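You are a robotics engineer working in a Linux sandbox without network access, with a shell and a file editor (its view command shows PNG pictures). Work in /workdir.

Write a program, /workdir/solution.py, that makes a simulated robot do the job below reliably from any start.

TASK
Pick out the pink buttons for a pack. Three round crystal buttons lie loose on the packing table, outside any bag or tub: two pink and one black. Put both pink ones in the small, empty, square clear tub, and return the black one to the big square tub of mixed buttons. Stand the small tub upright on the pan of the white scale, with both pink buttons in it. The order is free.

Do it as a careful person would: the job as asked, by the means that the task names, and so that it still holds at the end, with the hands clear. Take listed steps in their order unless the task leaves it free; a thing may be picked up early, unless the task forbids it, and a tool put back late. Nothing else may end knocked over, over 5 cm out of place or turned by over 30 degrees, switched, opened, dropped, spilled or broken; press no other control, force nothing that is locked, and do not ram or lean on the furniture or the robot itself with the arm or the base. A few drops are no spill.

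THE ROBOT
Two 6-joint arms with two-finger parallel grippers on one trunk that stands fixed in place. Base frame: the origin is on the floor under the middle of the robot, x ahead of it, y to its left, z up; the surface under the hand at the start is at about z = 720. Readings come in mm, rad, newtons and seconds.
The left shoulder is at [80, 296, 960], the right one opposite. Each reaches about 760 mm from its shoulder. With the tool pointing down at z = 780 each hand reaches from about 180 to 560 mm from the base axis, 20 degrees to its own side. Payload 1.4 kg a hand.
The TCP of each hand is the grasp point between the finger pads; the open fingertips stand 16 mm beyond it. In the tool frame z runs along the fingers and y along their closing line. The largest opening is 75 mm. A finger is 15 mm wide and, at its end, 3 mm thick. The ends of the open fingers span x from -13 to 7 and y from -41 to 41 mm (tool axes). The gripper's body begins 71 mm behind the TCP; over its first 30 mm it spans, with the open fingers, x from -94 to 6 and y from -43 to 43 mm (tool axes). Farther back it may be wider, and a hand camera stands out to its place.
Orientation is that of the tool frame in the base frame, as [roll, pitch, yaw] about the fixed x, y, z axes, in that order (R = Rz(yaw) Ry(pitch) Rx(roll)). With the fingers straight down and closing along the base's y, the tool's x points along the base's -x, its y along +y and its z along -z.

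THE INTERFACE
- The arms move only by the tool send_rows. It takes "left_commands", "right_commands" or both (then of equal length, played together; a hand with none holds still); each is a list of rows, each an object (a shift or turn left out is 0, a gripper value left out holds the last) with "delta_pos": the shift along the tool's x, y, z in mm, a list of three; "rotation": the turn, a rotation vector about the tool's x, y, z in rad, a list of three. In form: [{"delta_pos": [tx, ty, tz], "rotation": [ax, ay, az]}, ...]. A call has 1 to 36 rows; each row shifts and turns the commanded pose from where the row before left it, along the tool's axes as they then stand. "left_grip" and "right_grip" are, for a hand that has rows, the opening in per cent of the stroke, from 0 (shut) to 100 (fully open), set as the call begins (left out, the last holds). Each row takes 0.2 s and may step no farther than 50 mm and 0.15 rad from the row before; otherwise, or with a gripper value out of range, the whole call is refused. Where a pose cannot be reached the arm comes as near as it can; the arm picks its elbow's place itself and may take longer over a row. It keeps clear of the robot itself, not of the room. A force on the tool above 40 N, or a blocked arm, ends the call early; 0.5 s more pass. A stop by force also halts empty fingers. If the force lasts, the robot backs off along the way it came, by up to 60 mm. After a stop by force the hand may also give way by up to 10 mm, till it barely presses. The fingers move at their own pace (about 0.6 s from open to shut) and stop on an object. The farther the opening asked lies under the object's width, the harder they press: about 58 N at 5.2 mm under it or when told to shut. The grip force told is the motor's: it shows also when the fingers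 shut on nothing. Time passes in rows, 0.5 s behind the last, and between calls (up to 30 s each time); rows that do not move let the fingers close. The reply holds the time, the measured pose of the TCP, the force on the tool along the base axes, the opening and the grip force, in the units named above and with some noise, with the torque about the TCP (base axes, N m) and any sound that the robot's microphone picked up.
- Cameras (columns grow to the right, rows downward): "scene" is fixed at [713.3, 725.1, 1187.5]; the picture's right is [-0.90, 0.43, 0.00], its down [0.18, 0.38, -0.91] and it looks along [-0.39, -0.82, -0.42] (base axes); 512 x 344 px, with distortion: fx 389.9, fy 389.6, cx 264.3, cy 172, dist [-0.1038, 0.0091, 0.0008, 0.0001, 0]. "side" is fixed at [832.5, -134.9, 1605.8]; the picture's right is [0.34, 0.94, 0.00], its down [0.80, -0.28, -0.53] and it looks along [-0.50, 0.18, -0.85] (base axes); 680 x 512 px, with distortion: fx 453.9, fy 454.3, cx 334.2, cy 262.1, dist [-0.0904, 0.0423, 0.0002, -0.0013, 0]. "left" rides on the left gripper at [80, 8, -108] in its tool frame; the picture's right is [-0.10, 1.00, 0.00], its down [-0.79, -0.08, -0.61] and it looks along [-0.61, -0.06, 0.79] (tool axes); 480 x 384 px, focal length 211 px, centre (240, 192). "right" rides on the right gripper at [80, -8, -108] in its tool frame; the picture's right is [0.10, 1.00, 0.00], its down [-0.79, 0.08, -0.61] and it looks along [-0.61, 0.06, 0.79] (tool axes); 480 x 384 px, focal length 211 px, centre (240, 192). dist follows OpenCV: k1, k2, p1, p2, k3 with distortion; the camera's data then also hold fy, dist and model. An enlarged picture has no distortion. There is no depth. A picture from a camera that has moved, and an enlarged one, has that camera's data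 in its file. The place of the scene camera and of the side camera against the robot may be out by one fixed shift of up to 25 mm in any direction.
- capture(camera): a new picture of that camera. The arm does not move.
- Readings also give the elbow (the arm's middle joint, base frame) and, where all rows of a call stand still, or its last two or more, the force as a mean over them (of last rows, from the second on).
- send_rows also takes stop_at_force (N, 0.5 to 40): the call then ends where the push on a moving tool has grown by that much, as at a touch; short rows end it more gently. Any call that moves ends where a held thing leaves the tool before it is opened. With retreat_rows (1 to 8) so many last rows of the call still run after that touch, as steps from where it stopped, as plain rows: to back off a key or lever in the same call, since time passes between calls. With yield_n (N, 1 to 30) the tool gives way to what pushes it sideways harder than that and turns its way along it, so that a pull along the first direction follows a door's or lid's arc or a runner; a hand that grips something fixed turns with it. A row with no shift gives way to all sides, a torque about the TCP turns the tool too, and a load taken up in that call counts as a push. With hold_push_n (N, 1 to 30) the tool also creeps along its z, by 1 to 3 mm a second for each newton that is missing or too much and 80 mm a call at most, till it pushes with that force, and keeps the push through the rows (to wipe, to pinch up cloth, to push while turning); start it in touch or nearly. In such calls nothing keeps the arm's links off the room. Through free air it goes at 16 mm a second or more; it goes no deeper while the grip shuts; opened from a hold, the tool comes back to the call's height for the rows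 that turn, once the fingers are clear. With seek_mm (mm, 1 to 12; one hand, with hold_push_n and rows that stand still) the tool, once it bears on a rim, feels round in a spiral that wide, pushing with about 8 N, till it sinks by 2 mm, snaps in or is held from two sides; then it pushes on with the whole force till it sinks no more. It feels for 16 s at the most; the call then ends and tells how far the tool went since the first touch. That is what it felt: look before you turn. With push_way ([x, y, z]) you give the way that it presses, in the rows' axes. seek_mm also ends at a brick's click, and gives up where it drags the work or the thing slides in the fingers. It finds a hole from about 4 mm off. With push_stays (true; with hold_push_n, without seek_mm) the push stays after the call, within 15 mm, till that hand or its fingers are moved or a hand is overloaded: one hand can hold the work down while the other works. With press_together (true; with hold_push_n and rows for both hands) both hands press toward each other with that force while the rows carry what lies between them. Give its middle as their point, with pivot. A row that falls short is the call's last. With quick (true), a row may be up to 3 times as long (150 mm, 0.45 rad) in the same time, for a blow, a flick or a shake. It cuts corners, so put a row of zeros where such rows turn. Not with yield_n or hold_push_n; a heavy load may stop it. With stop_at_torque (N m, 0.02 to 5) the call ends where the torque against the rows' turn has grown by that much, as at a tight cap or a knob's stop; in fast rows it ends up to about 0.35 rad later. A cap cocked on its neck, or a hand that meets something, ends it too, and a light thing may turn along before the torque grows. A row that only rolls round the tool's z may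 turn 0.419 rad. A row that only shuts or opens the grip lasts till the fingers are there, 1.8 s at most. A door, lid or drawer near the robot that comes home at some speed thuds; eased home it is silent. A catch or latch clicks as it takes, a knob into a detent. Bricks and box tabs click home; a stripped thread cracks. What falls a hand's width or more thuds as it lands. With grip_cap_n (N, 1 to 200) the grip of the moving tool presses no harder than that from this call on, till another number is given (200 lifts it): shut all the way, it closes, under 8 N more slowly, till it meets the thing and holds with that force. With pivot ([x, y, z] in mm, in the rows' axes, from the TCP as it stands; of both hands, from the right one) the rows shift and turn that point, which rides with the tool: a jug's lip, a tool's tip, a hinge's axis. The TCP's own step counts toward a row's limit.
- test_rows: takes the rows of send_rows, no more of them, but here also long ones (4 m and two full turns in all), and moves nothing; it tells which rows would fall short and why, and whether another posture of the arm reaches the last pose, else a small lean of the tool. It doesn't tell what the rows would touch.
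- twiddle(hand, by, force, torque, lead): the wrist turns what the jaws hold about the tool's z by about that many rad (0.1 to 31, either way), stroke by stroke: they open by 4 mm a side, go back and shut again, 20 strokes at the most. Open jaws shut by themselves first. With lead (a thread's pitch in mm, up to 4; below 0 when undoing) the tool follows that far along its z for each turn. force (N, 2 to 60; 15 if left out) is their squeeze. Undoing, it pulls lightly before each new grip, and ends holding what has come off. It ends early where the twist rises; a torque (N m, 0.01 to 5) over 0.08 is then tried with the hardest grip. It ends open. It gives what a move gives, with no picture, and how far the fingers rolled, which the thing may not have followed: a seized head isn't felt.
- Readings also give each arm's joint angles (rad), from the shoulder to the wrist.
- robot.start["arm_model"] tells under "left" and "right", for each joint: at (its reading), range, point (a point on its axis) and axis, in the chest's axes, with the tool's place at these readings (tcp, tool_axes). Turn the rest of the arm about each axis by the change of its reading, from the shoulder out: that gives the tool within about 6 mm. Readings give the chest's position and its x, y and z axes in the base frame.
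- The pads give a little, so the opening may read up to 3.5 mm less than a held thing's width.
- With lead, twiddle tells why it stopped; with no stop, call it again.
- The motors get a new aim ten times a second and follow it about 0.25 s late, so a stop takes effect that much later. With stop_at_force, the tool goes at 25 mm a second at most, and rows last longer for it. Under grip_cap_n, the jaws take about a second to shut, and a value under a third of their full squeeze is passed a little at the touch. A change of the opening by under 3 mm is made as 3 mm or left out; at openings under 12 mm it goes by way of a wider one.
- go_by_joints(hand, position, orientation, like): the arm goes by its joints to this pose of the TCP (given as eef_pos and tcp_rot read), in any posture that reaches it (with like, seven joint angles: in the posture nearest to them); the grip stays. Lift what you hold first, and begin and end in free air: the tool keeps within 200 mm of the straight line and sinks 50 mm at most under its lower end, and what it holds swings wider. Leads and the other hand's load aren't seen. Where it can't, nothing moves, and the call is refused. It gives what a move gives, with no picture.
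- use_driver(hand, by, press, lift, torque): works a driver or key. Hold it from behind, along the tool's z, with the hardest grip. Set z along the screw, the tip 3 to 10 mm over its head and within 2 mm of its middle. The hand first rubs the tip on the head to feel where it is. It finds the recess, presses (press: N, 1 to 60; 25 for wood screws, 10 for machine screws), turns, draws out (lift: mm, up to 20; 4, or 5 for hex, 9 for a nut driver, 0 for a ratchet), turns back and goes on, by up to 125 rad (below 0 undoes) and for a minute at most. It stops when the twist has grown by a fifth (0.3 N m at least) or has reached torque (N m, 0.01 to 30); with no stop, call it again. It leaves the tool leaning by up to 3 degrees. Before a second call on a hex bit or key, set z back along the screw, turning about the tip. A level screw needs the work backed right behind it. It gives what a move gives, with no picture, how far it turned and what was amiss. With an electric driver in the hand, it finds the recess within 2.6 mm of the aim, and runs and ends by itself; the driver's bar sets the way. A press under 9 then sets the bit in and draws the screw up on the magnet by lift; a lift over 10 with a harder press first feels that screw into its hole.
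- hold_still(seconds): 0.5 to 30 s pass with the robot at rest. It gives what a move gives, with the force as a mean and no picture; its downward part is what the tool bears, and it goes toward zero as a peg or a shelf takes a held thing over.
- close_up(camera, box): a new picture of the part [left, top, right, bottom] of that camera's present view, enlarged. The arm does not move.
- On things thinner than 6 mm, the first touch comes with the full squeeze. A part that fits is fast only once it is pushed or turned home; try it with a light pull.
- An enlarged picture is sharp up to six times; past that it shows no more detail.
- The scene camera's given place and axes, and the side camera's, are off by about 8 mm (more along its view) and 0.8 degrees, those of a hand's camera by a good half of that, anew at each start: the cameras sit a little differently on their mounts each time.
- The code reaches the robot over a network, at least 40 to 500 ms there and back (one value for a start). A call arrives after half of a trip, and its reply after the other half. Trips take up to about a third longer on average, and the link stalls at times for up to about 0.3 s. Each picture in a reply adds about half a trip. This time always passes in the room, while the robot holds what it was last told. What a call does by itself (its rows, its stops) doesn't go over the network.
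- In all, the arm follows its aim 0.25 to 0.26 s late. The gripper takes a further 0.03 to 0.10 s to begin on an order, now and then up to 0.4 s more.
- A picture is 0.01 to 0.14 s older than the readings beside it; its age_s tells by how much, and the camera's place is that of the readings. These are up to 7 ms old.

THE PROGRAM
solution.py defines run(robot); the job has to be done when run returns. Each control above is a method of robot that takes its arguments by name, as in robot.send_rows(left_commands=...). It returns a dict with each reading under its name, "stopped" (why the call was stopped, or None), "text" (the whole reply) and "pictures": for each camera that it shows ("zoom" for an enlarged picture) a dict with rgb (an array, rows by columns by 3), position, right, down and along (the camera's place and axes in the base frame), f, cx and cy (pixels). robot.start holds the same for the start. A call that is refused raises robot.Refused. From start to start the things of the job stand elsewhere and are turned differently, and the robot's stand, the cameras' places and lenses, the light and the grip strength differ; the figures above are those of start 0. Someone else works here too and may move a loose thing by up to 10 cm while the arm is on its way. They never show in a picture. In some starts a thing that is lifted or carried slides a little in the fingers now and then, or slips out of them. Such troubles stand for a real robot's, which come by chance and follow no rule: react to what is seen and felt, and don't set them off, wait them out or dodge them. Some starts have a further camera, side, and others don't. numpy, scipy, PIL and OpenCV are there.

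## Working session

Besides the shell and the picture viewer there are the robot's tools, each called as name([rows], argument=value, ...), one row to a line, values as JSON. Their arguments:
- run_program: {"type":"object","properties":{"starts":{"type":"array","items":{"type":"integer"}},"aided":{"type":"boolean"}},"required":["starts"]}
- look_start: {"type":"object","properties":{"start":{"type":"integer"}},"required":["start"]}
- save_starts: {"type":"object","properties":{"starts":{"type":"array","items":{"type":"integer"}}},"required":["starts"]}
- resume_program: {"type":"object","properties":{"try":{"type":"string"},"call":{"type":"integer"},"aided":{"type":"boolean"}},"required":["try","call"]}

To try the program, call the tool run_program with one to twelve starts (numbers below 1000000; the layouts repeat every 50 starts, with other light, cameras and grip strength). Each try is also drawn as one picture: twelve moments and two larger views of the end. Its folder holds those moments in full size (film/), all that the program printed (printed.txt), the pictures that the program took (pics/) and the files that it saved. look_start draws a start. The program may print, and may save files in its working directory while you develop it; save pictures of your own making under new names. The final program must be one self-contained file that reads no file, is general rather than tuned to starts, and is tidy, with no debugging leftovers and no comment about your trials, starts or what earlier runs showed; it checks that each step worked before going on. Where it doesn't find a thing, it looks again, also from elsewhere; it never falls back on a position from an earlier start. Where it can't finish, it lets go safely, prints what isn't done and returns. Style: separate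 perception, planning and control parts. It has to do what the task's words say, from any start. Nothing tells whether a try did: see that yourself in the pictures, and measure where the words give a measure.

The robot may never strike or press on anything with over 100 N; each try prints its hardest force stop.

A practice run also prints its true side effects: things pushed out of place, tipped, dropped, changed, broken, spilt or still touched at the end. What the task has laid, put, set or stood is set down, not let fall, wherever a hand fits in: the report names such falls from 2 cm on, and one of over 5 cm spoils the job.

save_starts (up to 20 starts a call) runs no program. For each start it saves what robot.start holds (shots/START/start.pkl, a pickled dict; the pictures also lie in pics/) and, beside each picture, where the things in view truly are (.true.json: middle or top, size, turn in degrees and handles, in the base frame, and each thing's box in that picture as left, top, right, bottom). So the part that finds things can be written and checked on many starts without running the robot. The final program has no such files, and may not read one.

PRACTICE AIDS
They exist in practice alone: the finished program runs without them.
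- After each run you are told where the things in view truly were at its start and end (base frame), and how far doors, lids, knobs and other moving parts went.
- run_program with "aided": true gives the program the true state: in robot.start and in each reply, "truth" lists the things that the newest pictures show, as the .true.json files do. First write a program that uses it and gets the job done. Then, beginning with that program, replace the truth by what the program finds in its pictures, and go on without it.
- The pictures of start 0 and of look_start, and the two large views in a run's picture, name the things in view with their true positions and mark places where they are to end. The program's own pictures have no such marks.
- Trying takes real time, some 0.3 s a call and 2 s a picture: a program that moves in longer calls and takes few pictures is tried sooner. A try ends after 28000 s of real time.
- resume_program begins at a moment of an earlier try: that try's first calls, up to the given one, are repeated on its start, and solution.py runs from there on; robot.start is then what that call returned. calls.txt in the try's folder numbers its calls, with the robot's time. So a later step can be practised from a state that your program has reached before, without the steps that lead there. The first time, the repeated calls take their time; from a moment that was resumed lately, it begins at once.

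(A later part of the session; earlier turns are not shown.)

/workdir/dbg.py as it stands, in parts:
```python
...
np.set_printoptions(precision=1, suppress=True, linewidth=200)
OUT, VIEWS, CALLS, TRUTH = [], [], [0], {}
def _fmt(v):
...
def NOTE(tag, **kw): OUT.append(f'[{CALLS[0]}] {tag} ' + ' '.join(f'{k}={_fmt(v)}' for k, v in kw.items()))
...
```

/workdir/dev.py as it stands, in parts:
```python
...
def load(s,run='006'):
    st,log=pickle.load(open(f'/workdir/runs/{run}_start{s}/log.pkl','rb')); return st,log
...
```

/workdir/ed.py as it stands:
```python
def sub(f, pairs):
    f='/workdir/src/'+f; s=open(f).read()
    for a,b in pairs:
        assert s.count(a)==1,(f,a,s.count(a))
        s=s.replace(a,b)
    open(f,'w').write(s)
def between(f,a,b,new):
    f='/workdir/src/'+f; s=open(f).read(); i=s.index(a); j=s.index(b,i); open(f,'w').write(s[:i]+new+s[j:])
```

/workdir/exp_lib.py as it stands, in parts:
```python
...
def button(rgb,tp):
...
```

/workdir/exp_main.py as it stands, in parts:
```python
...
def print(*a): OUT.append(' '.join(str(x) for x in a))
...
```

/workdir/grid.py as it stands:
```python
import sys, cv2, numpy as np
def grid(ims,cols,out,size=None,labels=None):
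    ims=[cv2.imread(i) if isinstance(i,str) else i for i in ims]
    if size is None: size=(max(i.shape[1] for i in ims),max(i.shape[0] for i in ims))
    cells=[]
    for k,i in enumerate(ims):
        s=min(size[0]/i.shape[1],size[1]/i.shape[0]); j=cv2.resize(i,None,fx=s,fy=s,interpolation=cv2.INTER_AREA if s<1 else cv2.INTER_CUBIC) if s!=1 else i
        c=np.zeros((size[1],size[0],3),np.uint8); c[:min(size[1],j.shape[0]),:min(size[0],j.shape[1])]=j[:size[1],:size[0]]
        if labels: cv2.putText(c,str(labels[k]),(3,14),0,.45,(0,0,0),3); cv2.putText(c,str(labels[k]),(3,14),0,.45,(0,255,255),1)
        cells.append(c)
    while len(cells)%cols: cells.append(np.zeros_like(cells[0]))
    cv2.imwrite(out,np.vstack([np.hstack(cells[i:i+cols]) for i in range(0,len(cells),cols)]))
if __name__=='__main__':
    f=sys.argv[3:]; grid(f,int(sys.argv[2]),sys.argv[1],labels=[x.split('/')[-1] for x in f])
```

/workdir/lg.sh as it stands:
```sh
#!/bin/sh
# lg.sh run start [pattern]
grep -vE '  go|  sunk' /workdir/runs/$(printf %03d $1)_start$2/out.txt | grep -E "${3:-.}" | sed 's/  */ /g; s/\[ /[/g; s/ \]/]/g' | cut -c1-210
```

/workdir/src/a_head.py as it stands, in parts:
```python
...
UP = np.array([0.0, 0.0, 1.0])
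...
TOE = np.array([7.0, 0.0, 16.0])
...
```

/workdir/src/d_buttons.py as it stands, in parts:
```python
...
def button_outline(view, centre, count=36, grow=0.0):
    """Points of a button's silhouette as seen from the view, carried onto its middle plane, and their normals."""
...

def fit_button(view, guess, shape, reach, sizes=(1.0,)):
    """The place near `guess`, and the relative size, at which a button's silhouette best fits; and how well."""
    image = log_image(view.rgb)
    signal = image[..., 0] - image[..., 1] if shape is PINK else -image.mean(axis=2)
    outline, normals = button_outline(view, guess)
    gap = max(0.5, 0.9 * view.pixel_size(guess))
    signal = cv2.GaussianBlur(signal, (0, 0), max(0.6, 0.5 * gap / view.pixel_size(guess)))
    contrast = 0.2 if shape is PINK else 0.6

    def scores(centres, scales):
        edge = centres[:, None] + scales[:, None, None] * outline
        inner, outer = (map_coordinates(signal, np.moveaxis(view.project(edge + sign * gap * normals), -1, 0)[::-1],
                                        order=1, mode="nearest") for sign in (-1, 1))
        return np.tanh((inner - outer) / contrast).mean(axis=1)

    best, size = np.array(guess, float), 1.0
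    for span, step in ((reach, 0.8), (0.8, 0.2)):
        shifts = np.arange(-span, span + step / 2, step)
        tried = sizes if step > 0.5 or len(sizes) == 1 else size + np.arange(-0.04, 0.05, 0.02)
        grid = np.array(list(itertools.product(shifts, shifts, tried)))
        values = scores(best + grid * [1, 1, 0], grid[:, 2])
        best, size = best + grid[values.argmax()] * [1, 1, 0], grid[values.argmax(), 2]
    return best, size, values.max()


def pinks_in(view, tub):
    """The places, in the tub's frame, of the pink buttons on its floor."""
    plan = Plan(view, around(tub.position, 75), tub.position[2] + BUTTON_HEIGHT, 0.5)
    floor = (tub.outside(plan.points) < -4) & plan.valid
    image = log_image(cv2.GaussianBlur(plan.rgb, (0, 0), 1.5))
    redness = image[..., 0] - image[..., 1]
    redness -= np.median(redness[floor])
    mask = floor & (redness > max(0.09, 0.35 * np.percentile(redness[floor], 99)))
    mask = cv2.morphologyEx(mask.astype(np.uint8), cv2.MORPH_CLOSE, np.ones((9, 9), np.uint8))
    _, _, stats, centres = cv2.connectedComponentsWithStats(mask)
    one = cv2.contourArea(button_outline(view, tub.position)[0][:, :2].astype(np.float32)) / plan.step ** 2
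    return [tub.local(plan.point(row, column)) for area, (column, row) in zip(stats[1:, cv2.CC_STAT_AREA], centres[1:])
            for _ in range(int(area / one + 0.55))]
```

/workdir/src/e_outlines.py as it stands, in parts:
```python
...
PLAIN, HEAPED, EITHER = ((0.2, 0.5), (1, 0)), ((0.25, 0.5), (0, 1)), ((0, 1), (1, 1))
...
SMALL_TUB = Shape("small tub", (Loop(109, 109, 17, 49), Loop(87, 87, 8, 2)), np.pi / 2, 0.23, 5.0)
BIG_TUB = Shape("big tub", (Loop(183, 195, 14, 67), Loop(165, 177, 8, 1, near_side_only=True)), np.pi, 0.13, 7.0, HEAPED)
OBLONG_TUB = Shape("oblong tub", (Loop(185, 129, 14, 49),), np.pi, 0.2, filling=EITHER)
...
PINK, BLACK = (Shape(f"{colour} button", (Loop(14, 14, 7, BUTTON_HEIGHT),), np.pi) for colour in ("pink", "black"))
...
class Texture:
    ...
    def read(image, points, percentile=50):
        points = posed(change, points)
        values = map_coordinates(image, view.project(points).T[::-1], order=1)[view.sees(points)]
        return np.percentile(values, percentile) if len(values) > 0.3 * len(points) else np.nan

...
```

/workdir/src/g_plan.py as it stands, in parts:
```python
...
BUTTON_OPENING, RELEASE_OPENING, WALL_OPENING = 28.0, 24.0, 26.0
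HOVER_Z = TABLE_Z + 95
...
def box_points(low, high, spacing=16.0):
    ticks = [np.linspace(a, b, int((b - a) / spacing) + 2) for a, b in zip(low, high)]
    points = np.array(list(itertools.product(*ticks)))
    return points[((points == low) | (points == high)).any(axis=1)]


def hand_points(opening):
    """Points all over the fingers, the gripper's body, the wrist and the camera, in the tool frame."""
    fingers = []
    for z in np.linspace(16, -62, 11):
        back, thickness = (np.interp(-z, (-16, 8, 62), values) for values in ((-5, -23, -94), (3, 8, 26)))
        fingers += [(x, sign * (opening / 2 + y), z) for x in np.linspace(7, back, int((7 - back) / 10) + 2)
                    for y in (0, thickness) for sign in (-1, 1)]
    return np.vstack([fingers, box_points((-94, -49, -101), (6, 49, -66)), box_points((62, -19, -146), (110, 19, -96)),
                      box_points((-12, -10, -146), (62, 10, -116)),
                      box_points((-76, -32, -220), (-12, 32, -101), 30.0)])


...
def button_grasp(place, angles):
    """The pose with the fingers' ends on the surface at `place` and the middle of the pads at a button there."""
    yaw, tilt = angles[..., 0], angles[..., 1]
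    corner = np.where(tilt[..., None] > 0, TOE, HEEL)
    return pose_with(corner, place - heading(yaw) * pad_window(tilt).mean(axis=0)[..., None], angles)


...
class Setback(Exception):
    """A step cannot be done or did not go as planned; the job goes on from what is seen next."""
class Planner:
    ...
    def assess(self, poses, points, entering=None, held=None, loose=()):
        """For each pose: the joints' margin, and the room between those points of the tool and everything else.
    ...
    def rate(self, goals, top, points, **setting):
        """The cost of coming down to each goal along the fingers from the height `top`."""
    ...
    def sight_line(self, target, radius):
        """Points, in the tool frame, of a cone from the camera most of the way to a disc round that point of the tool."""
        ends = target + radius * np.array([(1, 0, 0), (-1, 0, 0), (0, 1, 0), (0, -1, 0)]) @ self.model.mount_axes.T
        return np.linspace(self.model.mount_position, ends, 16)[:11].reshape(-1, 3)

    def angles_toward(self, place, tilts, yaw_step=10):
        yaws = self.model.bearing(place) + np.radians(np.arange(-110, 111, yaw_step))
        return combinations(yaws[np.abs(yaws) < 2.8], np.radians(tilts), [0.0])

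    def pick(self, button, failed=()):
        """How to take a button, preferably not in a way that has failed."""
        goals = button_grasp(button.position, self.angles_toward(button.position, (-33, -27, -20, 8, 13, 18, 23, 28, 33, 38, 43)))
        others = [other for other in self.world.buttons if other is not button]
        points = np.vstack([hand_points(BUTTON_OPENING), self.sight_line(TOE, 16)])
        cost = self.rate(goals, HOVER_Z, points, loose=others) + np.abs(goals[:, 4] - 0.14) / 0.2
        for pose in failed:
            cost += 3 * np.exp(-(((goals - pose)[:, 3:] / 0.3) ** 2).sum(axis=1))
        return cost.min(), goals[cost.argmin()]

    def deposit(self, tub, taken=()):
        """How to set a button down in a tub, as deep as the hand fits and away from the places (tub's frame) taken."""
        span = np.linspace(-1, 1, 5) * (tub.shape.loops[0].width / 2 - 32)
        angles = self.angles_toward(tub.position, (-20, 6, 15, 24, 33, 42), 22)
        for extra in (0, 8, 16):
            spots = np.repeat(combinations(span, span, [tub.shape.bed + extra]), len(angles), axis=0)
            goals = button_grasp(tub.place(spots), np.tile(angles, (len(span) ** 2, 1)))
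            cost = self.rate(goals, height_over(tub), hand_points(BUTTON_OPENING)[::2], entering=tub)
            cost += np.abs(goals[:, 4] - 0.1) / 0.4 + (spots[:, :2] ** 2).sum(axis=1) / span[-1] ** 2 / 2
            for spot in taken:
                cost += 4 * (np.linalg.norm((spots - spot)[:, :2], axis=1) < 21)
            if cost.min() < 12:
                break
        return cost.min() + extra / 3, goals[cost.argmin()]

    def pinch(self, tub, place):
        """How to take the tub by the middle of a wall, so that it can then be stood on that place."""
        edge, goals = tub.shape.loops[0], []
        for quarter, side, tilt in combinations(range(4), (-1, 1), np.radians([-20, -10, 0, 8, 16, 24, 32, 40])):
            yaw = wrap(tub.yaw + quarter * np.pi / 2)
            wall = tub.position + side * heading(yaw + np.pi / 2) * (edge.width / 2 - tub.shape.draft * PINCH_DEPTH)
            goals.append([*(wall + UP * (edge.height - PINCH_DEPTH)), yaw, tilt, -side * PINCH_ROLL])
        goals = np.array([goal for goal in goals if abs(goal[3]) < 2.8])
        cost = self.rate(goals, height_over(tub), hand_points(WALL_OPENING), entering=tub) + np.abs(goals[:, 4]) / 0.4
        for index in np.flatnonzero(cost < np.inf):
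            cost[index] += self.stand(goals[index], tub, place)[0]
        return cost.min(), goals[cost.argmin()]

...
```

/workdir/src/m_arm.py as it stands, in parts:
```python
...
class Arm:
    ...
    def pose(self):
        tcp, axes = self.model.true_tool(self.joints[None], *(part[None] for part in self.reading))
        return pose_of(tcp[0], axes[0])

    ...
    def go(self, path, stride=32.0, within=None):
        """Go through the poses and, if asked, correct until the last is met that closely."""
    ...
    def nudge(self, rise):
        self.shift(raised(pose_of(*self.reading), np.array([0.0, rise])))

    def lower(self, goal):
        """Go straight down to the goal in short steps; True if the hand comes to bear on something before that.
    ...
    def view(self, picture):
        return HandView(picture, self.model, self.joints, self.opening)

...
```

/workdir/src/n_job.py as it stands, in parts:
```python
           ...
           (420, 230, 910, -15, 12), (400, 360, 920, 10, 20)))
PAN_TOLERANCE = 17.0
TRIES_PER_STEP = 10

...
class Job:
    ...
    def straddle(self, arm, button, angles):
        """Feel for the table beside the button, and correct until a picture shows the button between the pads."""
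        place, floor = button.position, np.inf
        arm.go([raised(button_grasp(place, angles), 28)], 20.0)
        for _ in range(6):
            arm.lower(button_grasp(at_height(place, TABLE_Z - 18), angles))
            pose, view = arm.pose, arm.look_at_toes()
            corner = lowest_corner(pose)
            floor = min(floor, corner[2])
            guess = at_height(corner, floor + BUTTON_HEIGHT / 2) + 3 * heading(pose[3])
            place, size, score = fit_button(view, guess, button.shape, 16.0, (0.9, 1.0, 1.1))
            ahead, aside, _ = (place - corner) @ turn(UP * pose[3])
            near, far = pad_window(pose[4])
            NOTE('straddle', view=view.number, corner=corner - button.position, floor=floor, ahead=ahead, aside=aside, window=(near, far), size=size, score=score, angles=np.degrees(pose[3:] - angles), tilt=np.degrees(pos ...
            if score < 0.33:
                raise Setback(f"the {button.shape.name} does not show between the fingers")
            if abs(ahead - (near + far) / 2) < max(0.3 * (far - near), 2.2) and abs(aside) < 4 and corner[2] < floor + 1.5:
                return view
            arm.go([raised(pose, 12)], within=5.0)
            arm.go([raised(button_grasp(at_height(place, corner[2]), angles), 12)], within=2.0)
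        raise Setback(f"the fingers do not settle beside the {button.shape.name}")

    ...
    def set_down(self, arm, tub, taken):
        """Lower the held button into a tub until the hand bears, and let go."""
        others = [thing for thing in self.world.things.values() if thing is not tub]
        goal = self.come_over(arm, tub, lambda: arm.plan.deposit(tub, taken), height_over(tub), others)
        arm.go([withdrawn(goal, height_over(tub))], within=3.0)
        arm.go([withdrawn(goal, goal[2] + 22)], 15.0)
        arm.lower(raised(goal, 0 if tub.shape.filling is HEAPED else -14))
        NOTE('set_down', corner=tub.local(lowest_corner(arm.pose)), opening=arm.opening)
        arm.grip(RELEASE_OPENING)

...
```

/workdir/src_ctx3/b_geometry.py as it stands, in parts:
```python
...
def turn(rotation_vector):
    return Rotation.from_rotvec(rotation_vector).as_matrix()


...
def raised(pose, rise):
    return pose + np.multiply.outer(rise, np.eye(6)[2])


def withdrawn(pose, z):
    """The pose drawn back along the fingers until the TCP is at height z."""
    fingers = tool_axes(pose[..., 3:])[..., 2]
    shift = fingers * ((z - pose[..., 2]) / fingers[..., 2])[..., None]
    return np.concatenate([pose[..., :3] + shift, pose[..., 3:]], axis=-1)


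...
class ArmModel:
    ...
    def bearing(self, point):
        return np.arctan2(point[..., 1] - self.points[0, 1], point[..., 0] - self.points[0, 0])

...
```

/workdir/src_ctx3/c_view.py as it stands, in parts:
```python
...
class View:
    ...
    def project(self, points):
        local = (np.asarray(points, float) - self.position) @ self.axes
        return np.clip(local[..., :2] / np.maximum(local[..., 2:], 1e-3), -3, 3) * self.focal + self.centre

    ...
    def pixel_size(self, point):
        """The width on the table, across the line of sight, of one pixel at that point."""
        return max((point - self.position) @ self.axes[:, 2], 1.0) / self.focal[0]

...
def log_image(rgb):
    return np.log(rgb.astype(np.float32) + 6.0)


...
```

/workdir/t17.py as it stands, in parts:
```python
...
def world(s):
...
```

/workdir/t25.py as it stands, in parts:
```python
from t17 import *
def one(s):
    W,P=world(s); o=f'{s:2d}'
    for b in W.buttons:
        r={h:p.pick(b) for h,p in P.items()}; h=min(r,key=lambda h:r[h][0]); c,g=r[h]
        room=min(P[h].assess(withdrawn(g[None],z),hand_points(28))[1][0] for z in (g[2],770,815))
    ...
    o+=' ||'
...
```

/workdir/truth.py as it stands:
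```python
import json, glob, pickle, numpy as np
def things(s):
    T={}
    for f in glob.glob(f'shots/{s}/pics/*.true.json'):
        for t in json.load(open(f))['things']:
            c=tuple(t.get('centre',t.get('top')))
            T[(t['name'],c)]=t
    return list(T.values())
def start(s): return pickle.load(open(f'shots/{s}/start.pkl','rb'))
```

View /workdir/v/a.png

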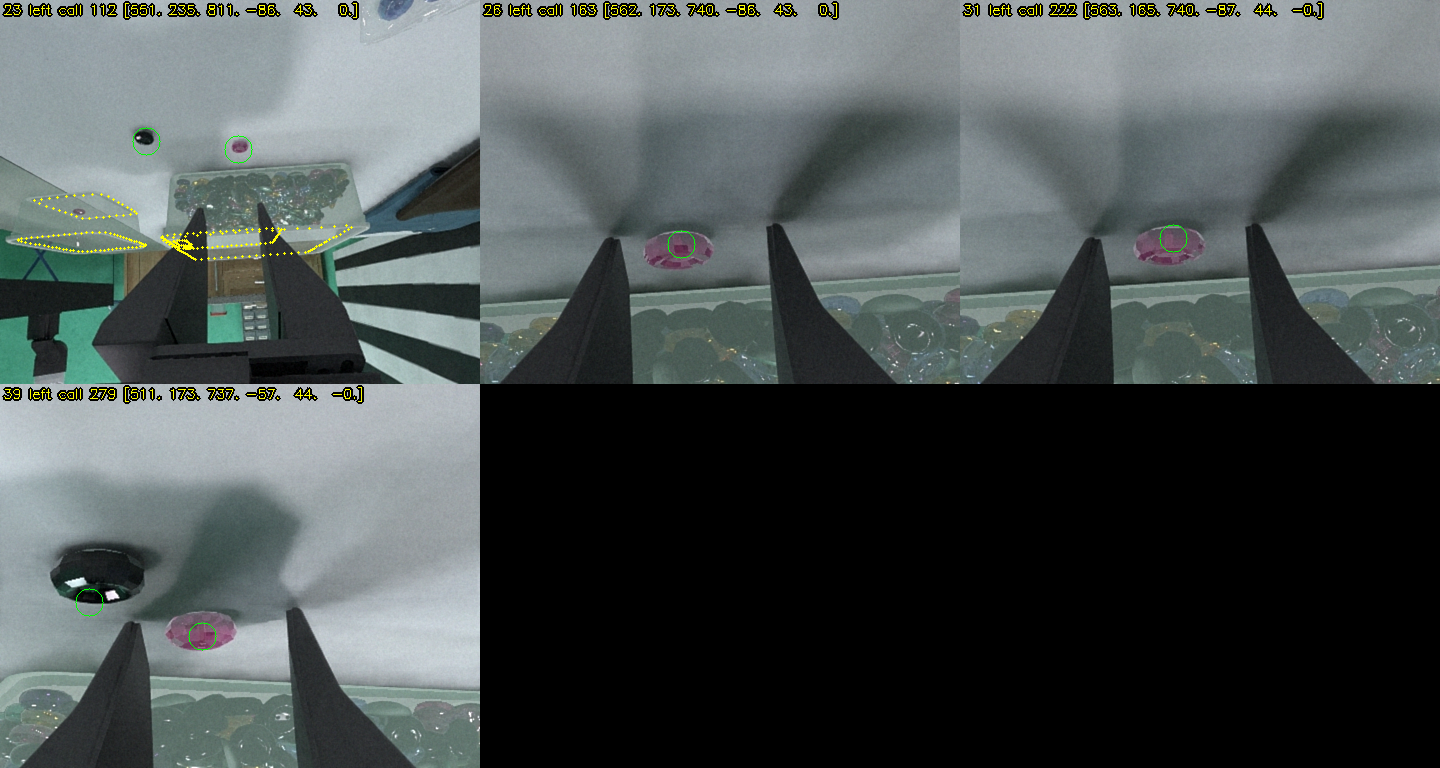

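```bash
cd /workdir; cat > t29.py <<'E'
import glob,re,numpy as np
rows=[]
def arr(s): return np.array(s.split(),float)
for f in sorted(glob.glob('/workdir/runs/*/out.txt')):
    first=True
    for l in open(f):
        if '  go' in l: to=arr(re.search(r'to=\[(.*?)\]',l)[1])
        if 'sight' in l: first=True
        if 'straddle' in l and first:
            first=False
            m=re.search(r'corner=\[(.*?)\] floor=(\S+) ahead=(\S+) aside=(\S+).*size=(\S+) score=(\S+) .*tilt=(\S+)',l)
            if not m or float(m[6])<0.45: continue
            c=arr(m[1]); y=np.radians(to[3]); h=np.array([np.cos(y),np.sin(y)]); n=np.array([-h[1],h[0]])
            rows.append((float(m[7]),c[:2]@h+float(m[3]),c[:2]@n+float(m[4]),c[2],float(m[5]),float(m[6]),f.split('/')[3]))
R=np.array([r[:6] for r in rows])
for lo,hi in((-40,-25),(-25,0),(0,10),(10,25),(25,35),(35,40),(40,50)):
    s=R[(R[:,0]>lo)&(R[:,0]<=hi)]
    print(lo,hi,len(s),'mean',s[:,1:].mean(0).round(2),'sd',s[:,1:].std(0).round(2))
for r in sorted(rows):
    if r[0]>20: print(np.round(r[:6],2),r[6])
E
python t29.py
```

```text
Traceback (most recent call last):
  File "/workdir/t29.py", line 7, in <module>
    if '  go' in l: to=arr(re.search(r'to=\[(.*?)\]',l)[1])
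                           ~~~~~~~~~~~~~~~~~~~~~~~~~~~~^^^
TypeError: 'NoneType' object is not subscriptable
```

```bash
cd /workdir; sed -i "s#runs/\*/out.txt'#runs/0*/out.txt'#; s#    first=True\$#    first=True\n    if int(f.split('/')[3][:3])<13: continue#" t29.py; sed -n 1,12p t29.py; python - <<'E'
s=open('/workdir/t29.py').read()
s=s.replace("if 'sight' in l: first=True\n    if int(f.split('/')[3][:3])<13: continue","if 'sight' in l: first=True")
open('/workdir/t29.py','w').write(s)
E
python t29.py
```

```text
import glob,re,numpy as np
rows=[]
def arr(s): return np.array(s.split(),float)
for f in sorted(glob.glob('/workdir/runs/0*/out.txt')):
    first=True
    if int(f.split('/')[3][:3])<13: continue
    for l in open(f):
        if '  go' in l: to=arr(re.search(r'to=\[(.*?)\]',l)[1])
        if 'sight' in l: first=True
        if 'straddle' in l and first:
            first=False
            m=re.search(r'corner=\[(.*?)\] floor=(\S+) ahead=(\S+) aside=(\S+).*size=(\S+) score=(\S+) .*tilt=(\S+)',l)
-40 -25 5 mean [-0.73 -0.29 11.02  0.95  0.95] sd [1.17 0.6  2.35 0.01 0.03]
-25 0 3 mean [-2.18  0.37  2.5   0.92  0.87] sd [1.66 0.79 0.5  0.03 0.04]
0 10 71 mean [-1.98 -0.73  3.23  0.95  0.89] sd [1.64 1.12 2.46 0.02 0.04]
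10 25 11 mean [-2.36  0.14  2.69  0.95  0.86] sd [2.08 1.24 2.48 0.03 0.05]
25 35 3 mean [-0.39 -0.34 -0.43  0.94  0.73] sd [0.8  0.77 0.57 0.04 0.03]
35 40 4 mean [-1.02 -0.12 -0.5   0.94  0.73] sd [1.02 1.95 0.37 0.04 0.03]
40 50 8 mean [-7.22 -0.6   2.1   0.96  0.63] sd [1.71 1.2  1.37 0.03 0.1 ]
[23.15 -1.1  -0.34 -0.4   0.92  0.77] 020_start61
[32.73 -1.52 -1.33  0.3   0.92  0.69] 020_start60
[32.75  0.07  0.56 -0.5   1.    0.75] 013_start22
[32.96  0.27 -0.24 -1.1   0.9   0.74] 015_start37
[38.01  0.21 -1.95 -1.1   1.    0.71] 013_start31
[38.05 -0.51  2.55 -0.1   0.94  0.72] 013_start36
[38.13 -1.22 -2.02 -0.3   0.92  0.79] 013_start37
[38.25 -2.56  0.96 -0.5   0.9   0.72] 015_start18
[43.21 -8.38 -2.32  1.8   0.98  0.73] 016_start27
[43.36 -4.76 -1.41  0.1   1.    0.76] 013_start27
[43.8  -7.72  0.72  1.2   0.94  0.72] 020_start54
[43.81 -6.51 -0.35  1.    0.9   0.62] 015_start33
[43.86 -8.95 -0.13  4.3   0.96  0.57] 020_start54
[43.91 -9.67  0.83  4.1   0.94  0.57] 020_start54
[43.91 -4.72  0.22  2.1   0.98  0.45] 016_start33
[43.94 -7.09 -2.39  2.2   1.    0.65] 016_start27
```

```bash
cd /workdir; cat > t30.py <<'E'
import glob,re,numpy as np
def arr(s): return np.array(s.split(),float)
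out={}
for f in sorted(glob.glob('/workdir/runs/0*/out.txt')):
    if int(f.split('/')[3][:3])<15: continue
    L=open(f).read().split('\n'); cur=[]; last=0
    for i,l in enumerate(L):
        if '  sunk' in l: last=float(re.search(r'missed=(\S+)',l)[1])
        elif '  go' in l:
            if last>2 and 'sunk' in L[i-1]: cur.append((np.hypot(*arr(re.search(r'miss_before=\[(.*?)\]',l)[1])[:2]),last,arr(re.search(r'to=\[(.*?)\]',l)[1])[2]))
            last=0
        elif ' lower ' in l:
            kind=L[i+1].split()[1]
            if kind=='set_down' and float(re.search(r'limit=(\S+)',L[i-1])[1])>14.5: kind='heap'
            off=arr(re.search(r'off=\[(.*?)\]',l)[1])
            out.setdefault(kind,[]).extend((round(a,1),b,f.split('/')[3]) for a,b,z in cur); out.setdefault(kind+'_end',[]).append((round(np.hypot(*off[:2]),1),0,f.split('/')[3])); cur=[]
for k,v in out.items():
    v.sort(reverse=True); print(k,len(v),np.percentile([a for a,_,_ in v],[50,90]) if v else '',[(float(a),b,c[:3]+c[9:]) for a,b,c in v[:6]])
E
python t30.py; python - <<'E'
import pickle,numpy as np
s=pickle.load(open('/workdir/shots/4/start.pkl','rb'))
print(np.round(s['arm_model']['left']['range'],2).tolist())
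E
cat t17.py
```

```text
straddle 47 [2.3 4.4] [(6.5, 5.71, '0161'), (5.5, 3.5, '0161'), (5.3, 8.81, '02054'), (5.1, 5.72, '0151'), (4.4, 8.78, '01537'), (4.4, 7.0, '02054')]
straddle_end 106 [1.1  2.15] [(2.9, 0, '02057'), (2.8, 0, '0159'), (2.8, 0, '01533'), (2.6, 0, '0151'), (2.5, 0, '02054'), (2.5, 0, '0169')]
heap 22 [1.6  4.44] [(11.5, 7.31, '02053'), (8.8, 16.4, '02053'), (4.5, 5.17, '02055'), (3.9, 6.58, '01621'), (3.7, 7.0, '01537'), (3.0, 7.72, '02056')]
heap_end 32 [1.75 6.55] [(13.1, 0, '02053'), (9.8, 0, '02054'), (8.1, 0, '02055'), (6.7, 0, '02061'), (5.2, 0, '01627'), (4.5, 0, '01633')]
set_down 8 [2.5  3.65] [(4.7, 5.06, '0161'), (3.2, 3.08, '01533'), (2.8, 2.48, '02056'), (2.6, 2.08, '02057'), (2.4, 3.09, '01537'), (1.5, 2.42, '01537')]
set_down_end 31 [1.2 2.6] [(4.5, 0, '0161'), (3.6, 0, '01533'), (2.7, 0, '01518'), (2.6, 0, '02057'), (2.5, 0, '01537'), (2.3, 0, '0158')]
stood 17 [1.6 3.9] [(5.2, 5.64, '02052'), (3.9, 8.2, '01521'), (3.9, 6.49, '02056'), (3.2, 3.5, '02054'), (3.1, 8.47, '02060'), (3.0, 2.91, '01621')]
stood_end 22 [1.55 3.85] [(4.9, 0, '01627'), (4.0, 0, '01521'), (3.9, 0, '01628'), (3.4, 0, '02060'), (3.3, 0, '02054'), (2.6, 0, '01633')]
grip 0  []
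grip_end 9 [1.1  2.16] [(3.2, 0, '01521'), (1.9, 0, '01521'), (1.8, 0, '01521'), (1.6, 0, '01521'), (1.1, 0, '01521'), (1.0, 0, '01521')]
[[-2.58, 3.02], [-1.54, 2.06], [0.0, 0.0], [0.03, 3.05], [-1.54, 1.54], [0.03, 3.11], [-2.06, 2.06]]
from dev import *
from truth import things,start
from multiprocessing import Pool
import time
def world(s):
    st=start(s); T=things(s); M={h:ArmModel(st,h) for h in SIDES}; W=World(M)
    for sh in(SMALL_TUB,BIG_TUB): W.things[sh]=true_thing(T,sh)
    pan=[t for t in T if t['name']=='button scale pan'][0]; yaw=np.radians(pan['yaw']+90)
    W.things[SCALE]=Thing(SCALE,at_height(pan['top'],720)-18*heading(yaw),yaw)
    ob=[t for t in T if t['name']=='oblong tub']
    if ob: W.things[OBLONG_TUB]=Thing(OBLONG_TUB,at_height(ob[0]['centre'],720),np.radians(ob[0]['yaw']))
    W.buttons=[Thing(PINK,at_height(b,720)) for b in sorted(loose(T),key=lambda b:b[1])]
    return W,{h:Planner(M[h],W) for h in SIDES}
def f(c,g,m): return f'{c:4.1f} {np.degrees(wrap(g[3]-m.bearing(g))):4.0f}{np.degrees(g[4]):4.0f}' if c<np.inf else '  --        '
def one(s):
    W,P=world(s); o=f'{s:2d}'; t=time.time()
    for b in W.buttons:
        r={h:p.pick(b) for h,p in P.items()}; h=min(r,key=lambda h:r[h][0]); o+=f' |{h[0]}'+f(*r[h],P[h].model)
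    o+=' ||'
    for h,p in P.items(): o+=' '+h[0]+f(*p.deposit(W.things[SMALL_TUB]),p.model)
    p=P['left']; o+=' B'+f(*p.deposit(W.things[BIG_TUB]),p.model)
    p=P['right']; tub=W.things[SMALL_TUB]; G=p.pinches(tub); c=p.rate(G,height_over(tub),hand_points(WALL_OPENING),tub)
    pan=W.things[SCALE].place([18,0,18]); best=min(((c[i]+p.stand(G[i],tub,[pan])[0]+abs(G[i,4])/.4,i) for i in np.flatnonzero(c<np.inf)),default=(np.inf,0))
    o+=' T'+f(best[0],G[best[1]],p.model)+f' {time.time()-t:.0f}s'
    return o
if __name__=='__main__':
  with Pool(2) as p:
    for o in p.imap(one,[int(a) for a in sys.argv[1:]] or range(40)): print(o)
```

```bash
cd /workdir; ./lg.sh 15 18 straddle | cut -c1-60,150-210; ./lg.sh 13 31 straddle | cut -c1-60,150-210; ./lg.sh 16 27 straddle | cut -c1-60,150-210; python - <<'E'
import cv2,glob,numpy as np
print(sorted(glob.glob('/workdir/runs/020_start54/film/*')))
print([l for l in open('/workdir/runs/020_start54/calls.txt') if l.split()[0] in('128','146','163','189','206','222','263','279')])
E
```

```text
[72] straddle view=18 corner=[-5.4 -0.7 4.2] floor=724.18 ah7
[115] straddle view=23 corner=[-1.4 -5.2 5.7] floor=725.67 a02
[164] straddle view=28 corner=[0.2 0.8 -0.5] floor=719.50 ah5
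[179] straddle view=29 corner=[-3. 1.6 -0.4] floor=719.50 ah63
[69] straddle view=18 corner=[-3.6 -2.6 5.3] floor=725.31 ah
[82] straddle view=19 corner=[-9.4 -5.6 5.2] floor=725.21 ah3
[124] straddle view=24 corner=[-1.7 -0.2 -1.1] floor=718.90 8.01
[172] straddle view=29 corner=[-4.8 -0.6 0.2] floor=720.23 a41
[69] straddle view=18 corner=[-2.8 -5.3 5.8] floor=725.80 ah02
[120] straddle view=23 corner=[0.6 -0.8 1.8] floor=721.82 ah43.21
[135] straddle view=24 corner=[-8.5 -0.2 1.5] floor=721.53 a43.38
[161] straddle view=27 corner=[1. -1.4 2.2] floor=722.16 ahe94
[178] straddle view=28 corner=[-4.1 3. 2.3] floor=722.16 ahe4.20
[222] straddle view=33 corner=[-4.6 -0.5 3.1] floor=723.06 a2
['/workdir/runs/020_start54/film/00_0s.png', '/workdir/runs/020_start54/film/01_20s.png', '/workdir/runs/020_start54/film/02_72s.png', '/workdir/runs/020_start54/film/03_90s.png', '/workdir/runs/020_start54/film/04_107s.png', '/workdir/runs/020_start54/film/05_136s.png', '/workdir/runs/020_start54/film/06_160s.png', '/workdir/runs/020_start54/film/07_200s.png', '/workdir/runs/020_start54/film/08_235s.png', '/workdir/runs/020_start54/film/09_275s.png', '/workdir/runs/020_start54/film/10_339s.png', '/workdir/runs/020_start54/film/11_394s.png']
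['128 149.0 s close_up\n', '146 162.2 s close_up\n', '163 174.8 s close_up\n', '189 202.8 s close_up\n', '206 215.0 s close_up\n', '222 226.5 s close_up\n', '263 267.9 s close_up\n', '279 279.8 s close_up\n']
```

```bash
cd /workdir; python - <<'E'
import pickle,cv2,numpy as np
from grid import grid
ims=[];lab=[]
for r,k in(('015_start18',28),('013_start31',24),('016_start27',23),('016_start27',24),('020_start54',24)):
    s,V=pickle.load(open(f'runs/{r}/views.pkl','rb')); ims.append(V[k]['picture']['rgb'][90:330,90:390,::-1].copy()); lab.append(f'{r} {k}')
im=cv2.imread('runs/020_start54/film/06_160s.png'); print(im.shape); h,w=im.shape[:2]; ims.append(im[int(h*.35):int(h*.95),int(w*.1):int(w*.6)]); lab.append('film')
grid(ims,3,'v/a.png',size=(420,336),labels=lab)
E
```

```text
(400, 640, 3)
```

View /workdir/v/a.png

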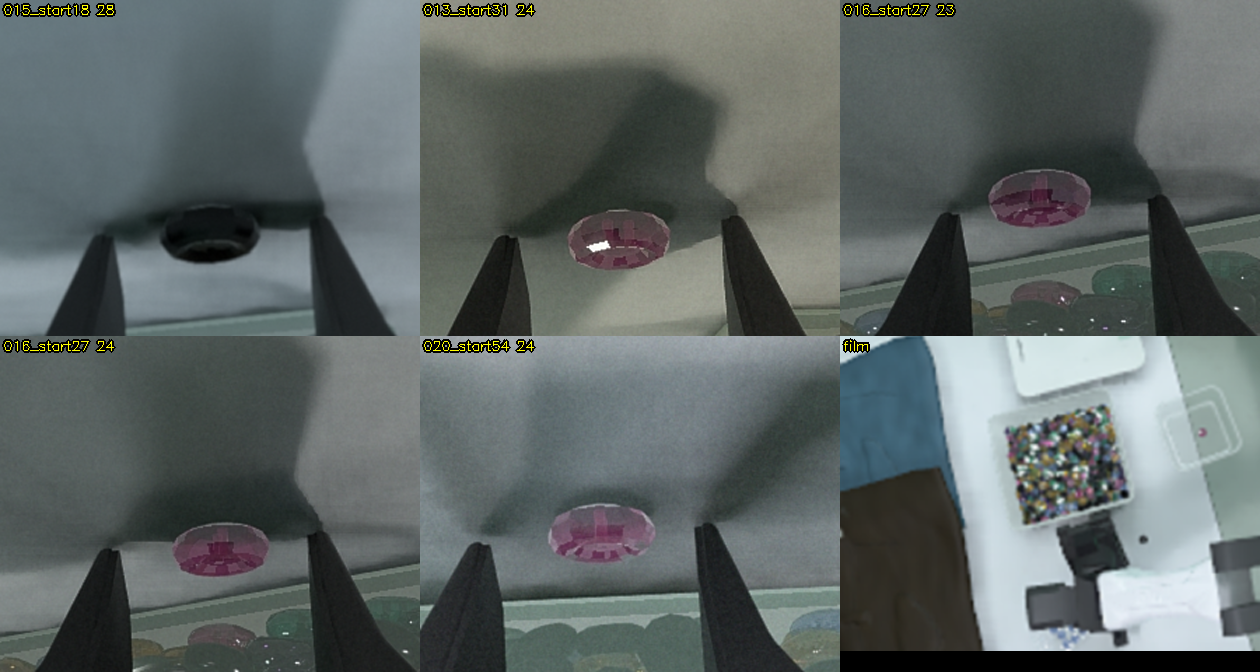

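```bash
cd /workdir; cp -r src src_ctx4; python - <<'E'
from ed import sub,between
sub('g_plan.py',[
("box_points((62, -19, -146), (110, 19, -96))","box_points((62, -19, -146), (116, 19, -86))"),
("""        goals = button_grasp(button.position, self.angles_toward(button.position, (-33, -27, -20, 8, 13, 18, 23, 28, 33, 38, 43)))
        others = [other for other in self.world.buttons if other is not button]
        points = np.vstack([hand_points(BUTTON_OPENING), self.sight_line(TOE, 16)])
        cost = self.rate(goals, HOVER_Z, points, loose=others) + np.abs(goals[:, 4] - 0.14) / 0.2
""","""        tilts = (-33, -27, -20, -12, 8, 13, 18, 23, 28, 33, 38)
        goals = button_grasp(button.position, self.angles_toward(button.position, tilts))
        others = [other for other in self.world.buttons if other is not button]
        cost = self.rate(goals, HOVER_Z, hand_points(BUTTON_OPENING), loose=others) + np.abs(goals[:, 4] - 0.14) / 0.2
        cost += np.interp(self.assess(goals, self.sight_line(TOE, 16))[1], (-15, 0, 12), (9, 4, 0))
"""),
("(-20, 6, 15, 24, 33, 42), 22)","(-20, 6, 15, 24, 32, 39), 22)"),
("np.radians([-20, -10, 0, 8, 16, 24, 32, 40])","np.radians([-20, -10, 0, 8, 16, 24, 32, 39])"),
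("""        yaws = self.model.bearing(place) + np.radians(np.arange(-110, 111, yaw_step))""","""        yaws = self.model.bearing(place) + np.radians(np.arange(-110, 111, yaw_step))"""),
])
sub('e_outlines.py',[("np.pi, 0.13, 7.0, HEAPED)","np.pi, 0.13, 9.0, HEAPED)")])
sub('n_job.py',[
("""        arm.go([withdrawn(goal, goal[2] + 22)], 15.0)
        arm.lower(raised(goal, 0 if tub.shape.filling is HEAPED else -14))
""","""        arm.go([withdrawn(goal, goal[2] + 28)], 15.0)
        if tub.shape.filling is PLAIN:
            arm.lower(raised(goal, -14))
        elif not arm.lower(raised(goal, NESTLING)):
            arm.nudge(-NESTLING)
"""),
("PAN_TOLERANCE = 17.0\n","NESTLING = 9.0  # a button is pressed this far into the heap, so that it does not rock on top\nPAN_TOLERANCE = 17.0\n"),
("""            place, size, score = fit_button(view, guess, button.shape, 16.0, (0.9, 1.0, 1.1))
            ahead, aside, _ = (place - corner) @ turn(UP * pose[3])
""","""            place = fit_button(view, guess, button.shape, place)
            ahead, aside, _ = (place - corner) @ turn(UP * pose[3])
"""),
("size=size, score=score, ","size=FIT[0], score=FIT[1], "),
("""            if score < 0.33:
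                raise Setback(f"the {button.shape.name} does not show between the fingers")
""",""),
])
between('d_buttons.py','def fit_button(','def pinks_in(','''def fit_button(view, guess, shape, expected):
    """The place near `guess` at which a button's silhouette best fits, or the expected one if none shows."""
    image = log_image(view.rgb)
    signal = image[..., 0] - image[..., 1] if shape is PINK else -image.mean(axis=2)
    outline, normals = button_outline(view, guess)
    gap = max(0.5, 0.9 * view.pixel_size(guess))
    signal = cv2.GaussianBlur(signal, (0, 0), max(0.6, 0.5 * gap / view.pixel_size(guess)))
    contrast = 0.2 if shape is PINK else 0.6
    best, size = np.array(guess, float), 1.0
    for span, step, resizes in ((16.0, 0.8, (-0.1, 0, 0.1)), (0.8, 0.2, (-0.04, -0.02, 0, 0.02, 0.04))):
        shifts = np.arange(-span, span + step / 2, step)
        grid = np.array(list(itertools.product(shifts, shifts, resizes)))
        centres, sizes = best + grid * [1, 1, 0], size + grid[:, 2]
        edges = centres[:, None] + sizes[:, None, None] * outline
        inner, outer = (map_coordinates(signal, np.moveaxis(view.project(edges + sign * gap * normals), -1, 0)[::-1],
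                                        order=1, mode="nearest") for sign in (-1, 1))
        scores = np.tanh((inner - outer) / contrast).mean(axis=1)
        best, size = centres[scores.argmax()], sizes[scores.argmax()]
    NOTE('  fit', a=FIT.__setitem__(slice(None), [size, scores.max()]))
    return best if scores.max() > 0.4 else expected


''')
s=open('dbg.py').read().replace("OUT, VIEWS,","FIT = [0, 0]\nOUT, VIEWS,"); open('dbg.py','w').write(s)
E
sed -i "s/'  go|  sunk'/'  go|  sunk|  fit'/" lg.sh; grep -n -A3 "^def pinks_in" src/d_buttons.py | head -8; ./build.sh; python t25.py 2>&1 | sed 's/  */ /g; s/ v3//g'
```

```text
106:def pinks_in(view, tub):
107-    """The places, in the tub's frame, of the pink buttons on its floor."""
108-    plan = Plan(view, around(tub.position, 75), tub.position[2] + BUTTON_HEIGHT, 0.5)
109-    floor = (tub.outside(plan.points) < -4) & plan.valid
1548 solution.py
 0 |r 0.0 y 44 t 8 r 42 |l 2.2 y -16 t 18 r 18 |l 0.2 y -7 t 8 r 32 || l 0.5 r 0.6 B 0.8 t 6 z9 T 3.8
 1 |r 1.2 y 92 t 18 r 20 |l 2.9 y 40 t-12 r 17 |l 0.7 y -2 t 8 r 55 || l 1.1 r 2.5 B 0.5 t 6 z9 T 4.3
 2 |r 0.3 y 38 t 8 r 38 |l 0.0 y 7 t 8 r 96 |l 0.7 y 5 t 8 r131 || l 0.4 r 1.0 B 2.2 t 24 z9 T 3.4
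 3 |l 0.9 y -62 t 8 r 23 |l 0.4 y 3 t 8 r 22 |l 0.3 y -8 t 8 r 87 || l 0.7 r 0.7 B 2.2 t 15 z9 T 3.1
 4 |r 0.1 y 52 t 8 r 23 |l 4.6 y -87 t 38 r 18 |l 0.6 y 3 t 8 r 19 || l 0.5 r 0.7 B 1.5 t 15 z9 T 3.3
 5 |r 2.4 y 1 t 13 r 13 |l 0.4 y 1 t 8 r 55 |l 0.0 y 12 t 8 r 73 || l 0.3 r 2.0 B 2.0 t 15 z9 T 5.0
 6 |r 0.6 y 65 t 8 r 20 |l 0.1 y -9 t 8 r 85 |l 0.6 y 2 t 8 r106 || l 0.5 r 0.5 B 1.8 t 15 z9 T 3.2
 7 |r 0.0 y 35 t 8 r 31 |l 0.2 y -14 t 8 r 22 |l 1.1 y 22 t 8 r 23 || l 0.7 r 0.6 B 2.2 t 24 z9 T 3.2
 8 |r 3.6 y 71 t-20 r 14 |l 0.3 y -11 t 8 r 24 |l 2.4 y 41 t-12 r 20 || l 0.5 r 1.5 B 2.3 t 24 z9 T 4.1
 9 |l 0.3 y -55 t 8 r 22 |l 0.0 y -18 t 8 r 28 |l 0.1 y -14 t 8 r 24 || l 1.7 r 5.0 B 0.8 t 6 z9 T 4.2
10 |l 0.6 y -91 t 8 r 18 |l 0.0 y -7 t 8 r 56 |l 3.8 y -4 t 33 r 29 || l 1.2 r 1.4 B 1.5 t 15 z9 T 3.9
11 |r 0.0 y 17 t 8 r 45 |l 2.5 y -11 t 23 r 20 |l 1.0 y 5 t 8 r 26 || l 0.7 r 0.4 B 1.6 t 15 z9 T 3.3
12 |r 0.0 y 30 t 8 r 43 |l 0.5 y 4 t 8 r132 |l 0.3 y 15 t 8 r194 || l 0.6 r 0.7 B 2.8 t 24 z9 T 3.7
13 |l 0.5 y -36 t 8 r 25 |l 2.8 y -4 t 23 r 17 |l 0.4 y -12 t 8 r 31 || l 0.7 r 0.8 B 3.1 t 32 z9 T 3.9
14 |r 0.0 y 24 t 8 r 28 |l 0.7 y -12 t 8 r 65 |l 0.4 y -8 t 8 r 64 || l 0.7 r 0.7 B 2.3 t 15 z9 T 2.9
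15 |l 0.3 y -72 t 8 r 22 |l 4.1 y -68 t 38 r 20 |l 0.0 y 3 t 8 r 92 || l 0.9 r 0.8 B 0.6 t 6 z9 T 4.4
16 |r 0.1 y 43 t 8 r 57 |l 0.3 y -4 t 8 r 74 |l 0.7 y 3 t 8 r 43 || l 0.4 r 1.1 B 2.7 t 24 z9 T 3.6
17 |l 0.3 y -50 t 8 r 34 |l 0.0 y -5 t 8 r 38 |l 0.6 y 6 t 8 r112 || l 0.5 r 1.0 B 1.2 t 6 z9 T 4.3
18 |r 0.1 y 72 t 8 r 23 |l 2.9 y -7 t 33 r 18 |l 0.4 y 2 t 8 r 76 || l 0.7 r 0.8 B 2.1 t 24 z9 T 3.2
19 |r 0.0 y 13 t 8 r 25 |l 1.3 y -12 t 13 r 20 |l 3.4 y -1 t 28 r210 || l 0.6 r 0.3 B 2.6 t 24 z9 T 4.1
20 |r 0.0 y 37 t 8 r 22 |l 0.0 y -8 t 8 r 64 |l 0.0 y 11 t 8 r107 || l 0.6 r 0.5 B 0.7 t 6 z9 T 3.3
21 |l 0.7 y -87 t 8 r 18 |l 0.0 y 6 t 8 r 45 |l 0.3 y 8 t 8 r 82 || l 1.1 r 1.5 B 0.6 t 6 z9 T 4.3
22 |r 0.0 y 34 t 8 r 42 |l 1.3 y -7 t 13 r 88 |l 3.7 y -3 t 33 r132 || l 1.4 r 1.3 B19.6 t 39 z25 T 4.9
23 |l 0.3 y -47 t 8 r 23 |l 0.1 y 4 t 8 r 54 |l 0.3 y 6 t 8 r 90 || l 0.3 r 2.1 B 0.9 t 6 z9 T 4.7
24 |r 0.2 y 58 t 8 r 29 |l 1.3 y -5 t 13 r 21 |l 0.4 y -12 t 8 r 57 || l 0.5 r 0.4 B 1.9 t 15 z9 T 3.7
25 |r 0.1 y 50 t 8 r 26 |l 4.5 y -29 t 38 r 19 |l 0.0 y -9 t 8 r 57 || l 0.7 r 0.9 B 1.5 t 15 z9 T 3.3
26 |r 1.3 y 76 t 8 r 31 |l 0.6 y -9 t 8 r 52 |l 1.3 y -6 t 13 r 81 || l 0.3 r 1.3 B 2.1 t 24 z9 T 3.9
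27 |r 0.0 y 52 t 8 r 23 |l 12.5 y -23 t 38 r 0 |l 0.4 y 1 t 8 r 19 || l 0.6 r 1.5 B 2.0 t 24 z9 T 5.0
28 |r 0.7 y 67 t 8 r 37 |l 0.4 y 11 t 8 r 28 |l 0.3 y -4 t 8 r 90 || l 0.8 r 0.5 B 0.8 t 6 z9 T 3.0
29 |r 0.1 y 31 t 8 r 28 |l 0.7 y -2 t 8 r 63 |l 0.3 y 1 t 8 r 85 || l 0.5 r 0.9 B 1.2 t 6 z9 T 3.5
30 |r 0.5 y 25 t 8 r 17 |l 0.0 y -13 t 8 r 37 |l 0.6 y -56 t 8 r 31 || l 0.4 r 0.9 B 1.3 t 6 z9 T 3.1
31 |r 0.1 y 36 t 8 r 30 |l 2.9 y -59 t 33 r 20 |l 0.4 y 7 t 8 r 97 || l 0.4 r 1.5 B 2.3 t 15 z9 T 4.3
32 |r 12.7 y -0 t-33 r 5 |l 0.1 y -42 t 8 r 23 |l 0.0 y -14 t 8 r 32 || l 0.4 r 0.7 B 1.4 t 15 z9 T 2.9
33 |r 4.5 y 62 t-33 r 16 |l 6.2 y 88 t-33 r 25 |l 1.7 y -18 t 13 r 17 || l 1.3 r 2.9 B 0.9 t 6 z9 T 3.6
34 |r 0.2 y 40 t 8 r 29 |l 0.7 y 8 t 8 r 24 |l 0.3 y 42 t 8 r 26 || l 0.4 r 1.0 B 1.3 t 6 z9 T 3.5
35 |r 1.5 y 65 t 13 r 19 |l 1.9 y -6 t 18 r 62 |l 0.4 y 4 t 8 r127 || l 0.4 r 1.3 B 3.9 t 32 z9 T 4.4
36 |r 0.2 y 35 t 8 r 41 |l 4.8 y -38 t 38 r 18 |l 0.3 y 1 t 8 r 81 || l 0.4 r 0.8 B 2.9 t 32 z9 T 3.8
37 |r 0.0 y 43 t 8 r 29 |l 3.7 y -15 t 33 r 46 |l 0.3 y -17 t 8 r 64 || l 0.6 r 0.9 B 7.2 t 39 z9 T 4.4
38 |l 0.8 y -82 t 8 r 21 |l 1.3 y 8 t 13 r 82 |l 0.2 y 12 t 8 r110 || l 0.5 r 0.8 B 0.5 t 6 z9 T 4.2
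39 |l 0.2 y -52 t 8 r 37 |l 1.2 y 5 t 13 r134 |l 0.1 y 8 t 8 r118 || l 0.7 r 0.7 B 0.5 t 6 z9 T 3.9
```

```bash
cd /workdir; cat > solution.py <<'E'
import pickle
import numpy as np
def run(robot):
    out = []
    r = robot.send_rows(left_commands=[{"delta_pos": [0, 0, 8], "rotation": [0, 0, 0.12]}] * 4)
    for k in range(3):
        p = robot.start["pictures"]["scene"]
        q = np.array(r["left_eef_pos"]) + [0, 0, 90] - p["position"]
        u = p["cx"] + p["f"] * (q @ p["right"]) / (q @ p["along"]); v = p["cy"] + p["f"] * (q @ p["down"]) / (q @ p["along"])
        z = robot.close_up(camera="scene", box=[int(u - 110), max(int(v - 74), 0), int(u + 110), int(v + 74)])
        out.append((r["left_eef_pos"], r["left_tcp_rot"], z["pictures"]["zoom"]))
        r = robot.send_rows(left_commands=[{"delta_pos": [0, 0, 4], "rotation": [0, 0, -0.13]}] * 6)
    pickle.dump(out, open("hand.pkl", "wb"))
E
```

```text
(no output)
```

resume_program(try="020_start54", call=7)

```text
start 54: the program crashed; ended at 7 s after 1 calls; force stops 0; side effects: none; picture: runs/021_start54/film.png
truly, at the start (base frame, mm): crystal button middle [547.0, 155.0, 723.0], turned 94.0 degrees; small tub middle [353.0, 32.0, 745.0], turned 96.0 degrees; crystal button middle [277.0, -163.0, 723.0], turned -30.0 degrees; button scale pan top [528.0, -180.0, 738.0], turned -90.0 degrees; crystal button middle [477.0, 176.0, 723.0], turned -50.0 degrees; square tub middle [566.0, 27.0, 754.0], turned -90.0 degrees; button scale tare button middle [424.0, -235.0, 739.0], slid to -0.0 (shut 0.0, open 2.0); button scale middle [510.0, -180.0, 729.0], turned -90.0 degrees; lilac crystal button middle [524.0, 499.0, 728.0], turned 55.0 degrees; lilac crystal button middle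 [525.0, 484.0, 728.0], turned 84.0 degrees; crystal button middle [523.0, 534.0, 727.0], turned -24.0 degrees; lilac crystal button middle [534.0, 474.0, 729.0], turned 42.0 degrees; crystal button middle [524.0, 549.0, 727.0], turned -37.0 degrees; lilac crystal button middle [538.0, 500.0, 730.0], turned 84.0 degrees; lilac crystal button middle [522.0, 584.0, 728.0], turned -72.0 degrees; lilac crystal button middle [548.0, 476.0, 732.0], turned -13.0 degrees
truly, at the end (base frame, mm): crystal button middle [547.0, 155.0, 723.0], turned 94.0 degrees; small tub middle [353.0, 32.0, 745.0], turned 96.0 degrees; crystal button middle [277.0, -163.0, 723.0], turned -30.0 degrees; button scale pan top [528.0, -180.0, 738.0], turned -90.0 degrees; crystal button middle [477.0, 176.0, 723.0], turned -50.0 degrees; square tub middle [566.0, 27.0, 754.0], turned -90.0 degrees; button scale tare button middle [424.0, -235.0, 739.0], slid to -0.0 (shut 0.0, open 2.0); lilac crystal button middle [603.0, 287.0, 723.0], turned -6.0 degrees; lilac crystal button middle [614.0, 261.0, 723.0], turned 26.0 degrees; lilac crystal button middle [616.0, 280.0, 723.0], turned 4.0 degrees; lilac crystal button middle [617.0, 296.0, 723.0], turned -76.0 degrees; lilac crystal button middle [628.0, 268.0, 723.0], turned 86.0 degrees; lilac crystal button middle [534.0, 474.0, 729.0], turned 42.0 degrees; lilac crystal button middle [525.0, 484.0, 728.0], turned 84.0 degrees; small zip bag middle [634.0, 287.0, 724.0], its own corners [[582.0, 296.0, 725.0], [606.0, 242.0, 725.0], [687.0, 277.0, 722.0], [662.0, 332.0, 721.0]], 100% lying open; lilac crystal button middle [631.0, 301.0, 723.0], turned -36.0 degrees
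truly, parts that move: button scale tare button slides from 0 (shut) to 2 (open) mm: -0 at the start, -0 to -0 on the way, -0 at the end
Traceback (most recent call last):
  File "solution.py", line 7, in run
    p = robot.start["pictures"]["scene"]
        ~~~~~~~~~~~~~~~~~~~~~~~^^^^^^^^^
KeyError: 'scene'
```

```bash
cd /workdir; sed -i 's/p = robot.start\["pictures"\]\["scene"\]/p = robot.capture(camera="scene")["pictures"]["scene"]/' solution.py
```

```text
(no output)
```

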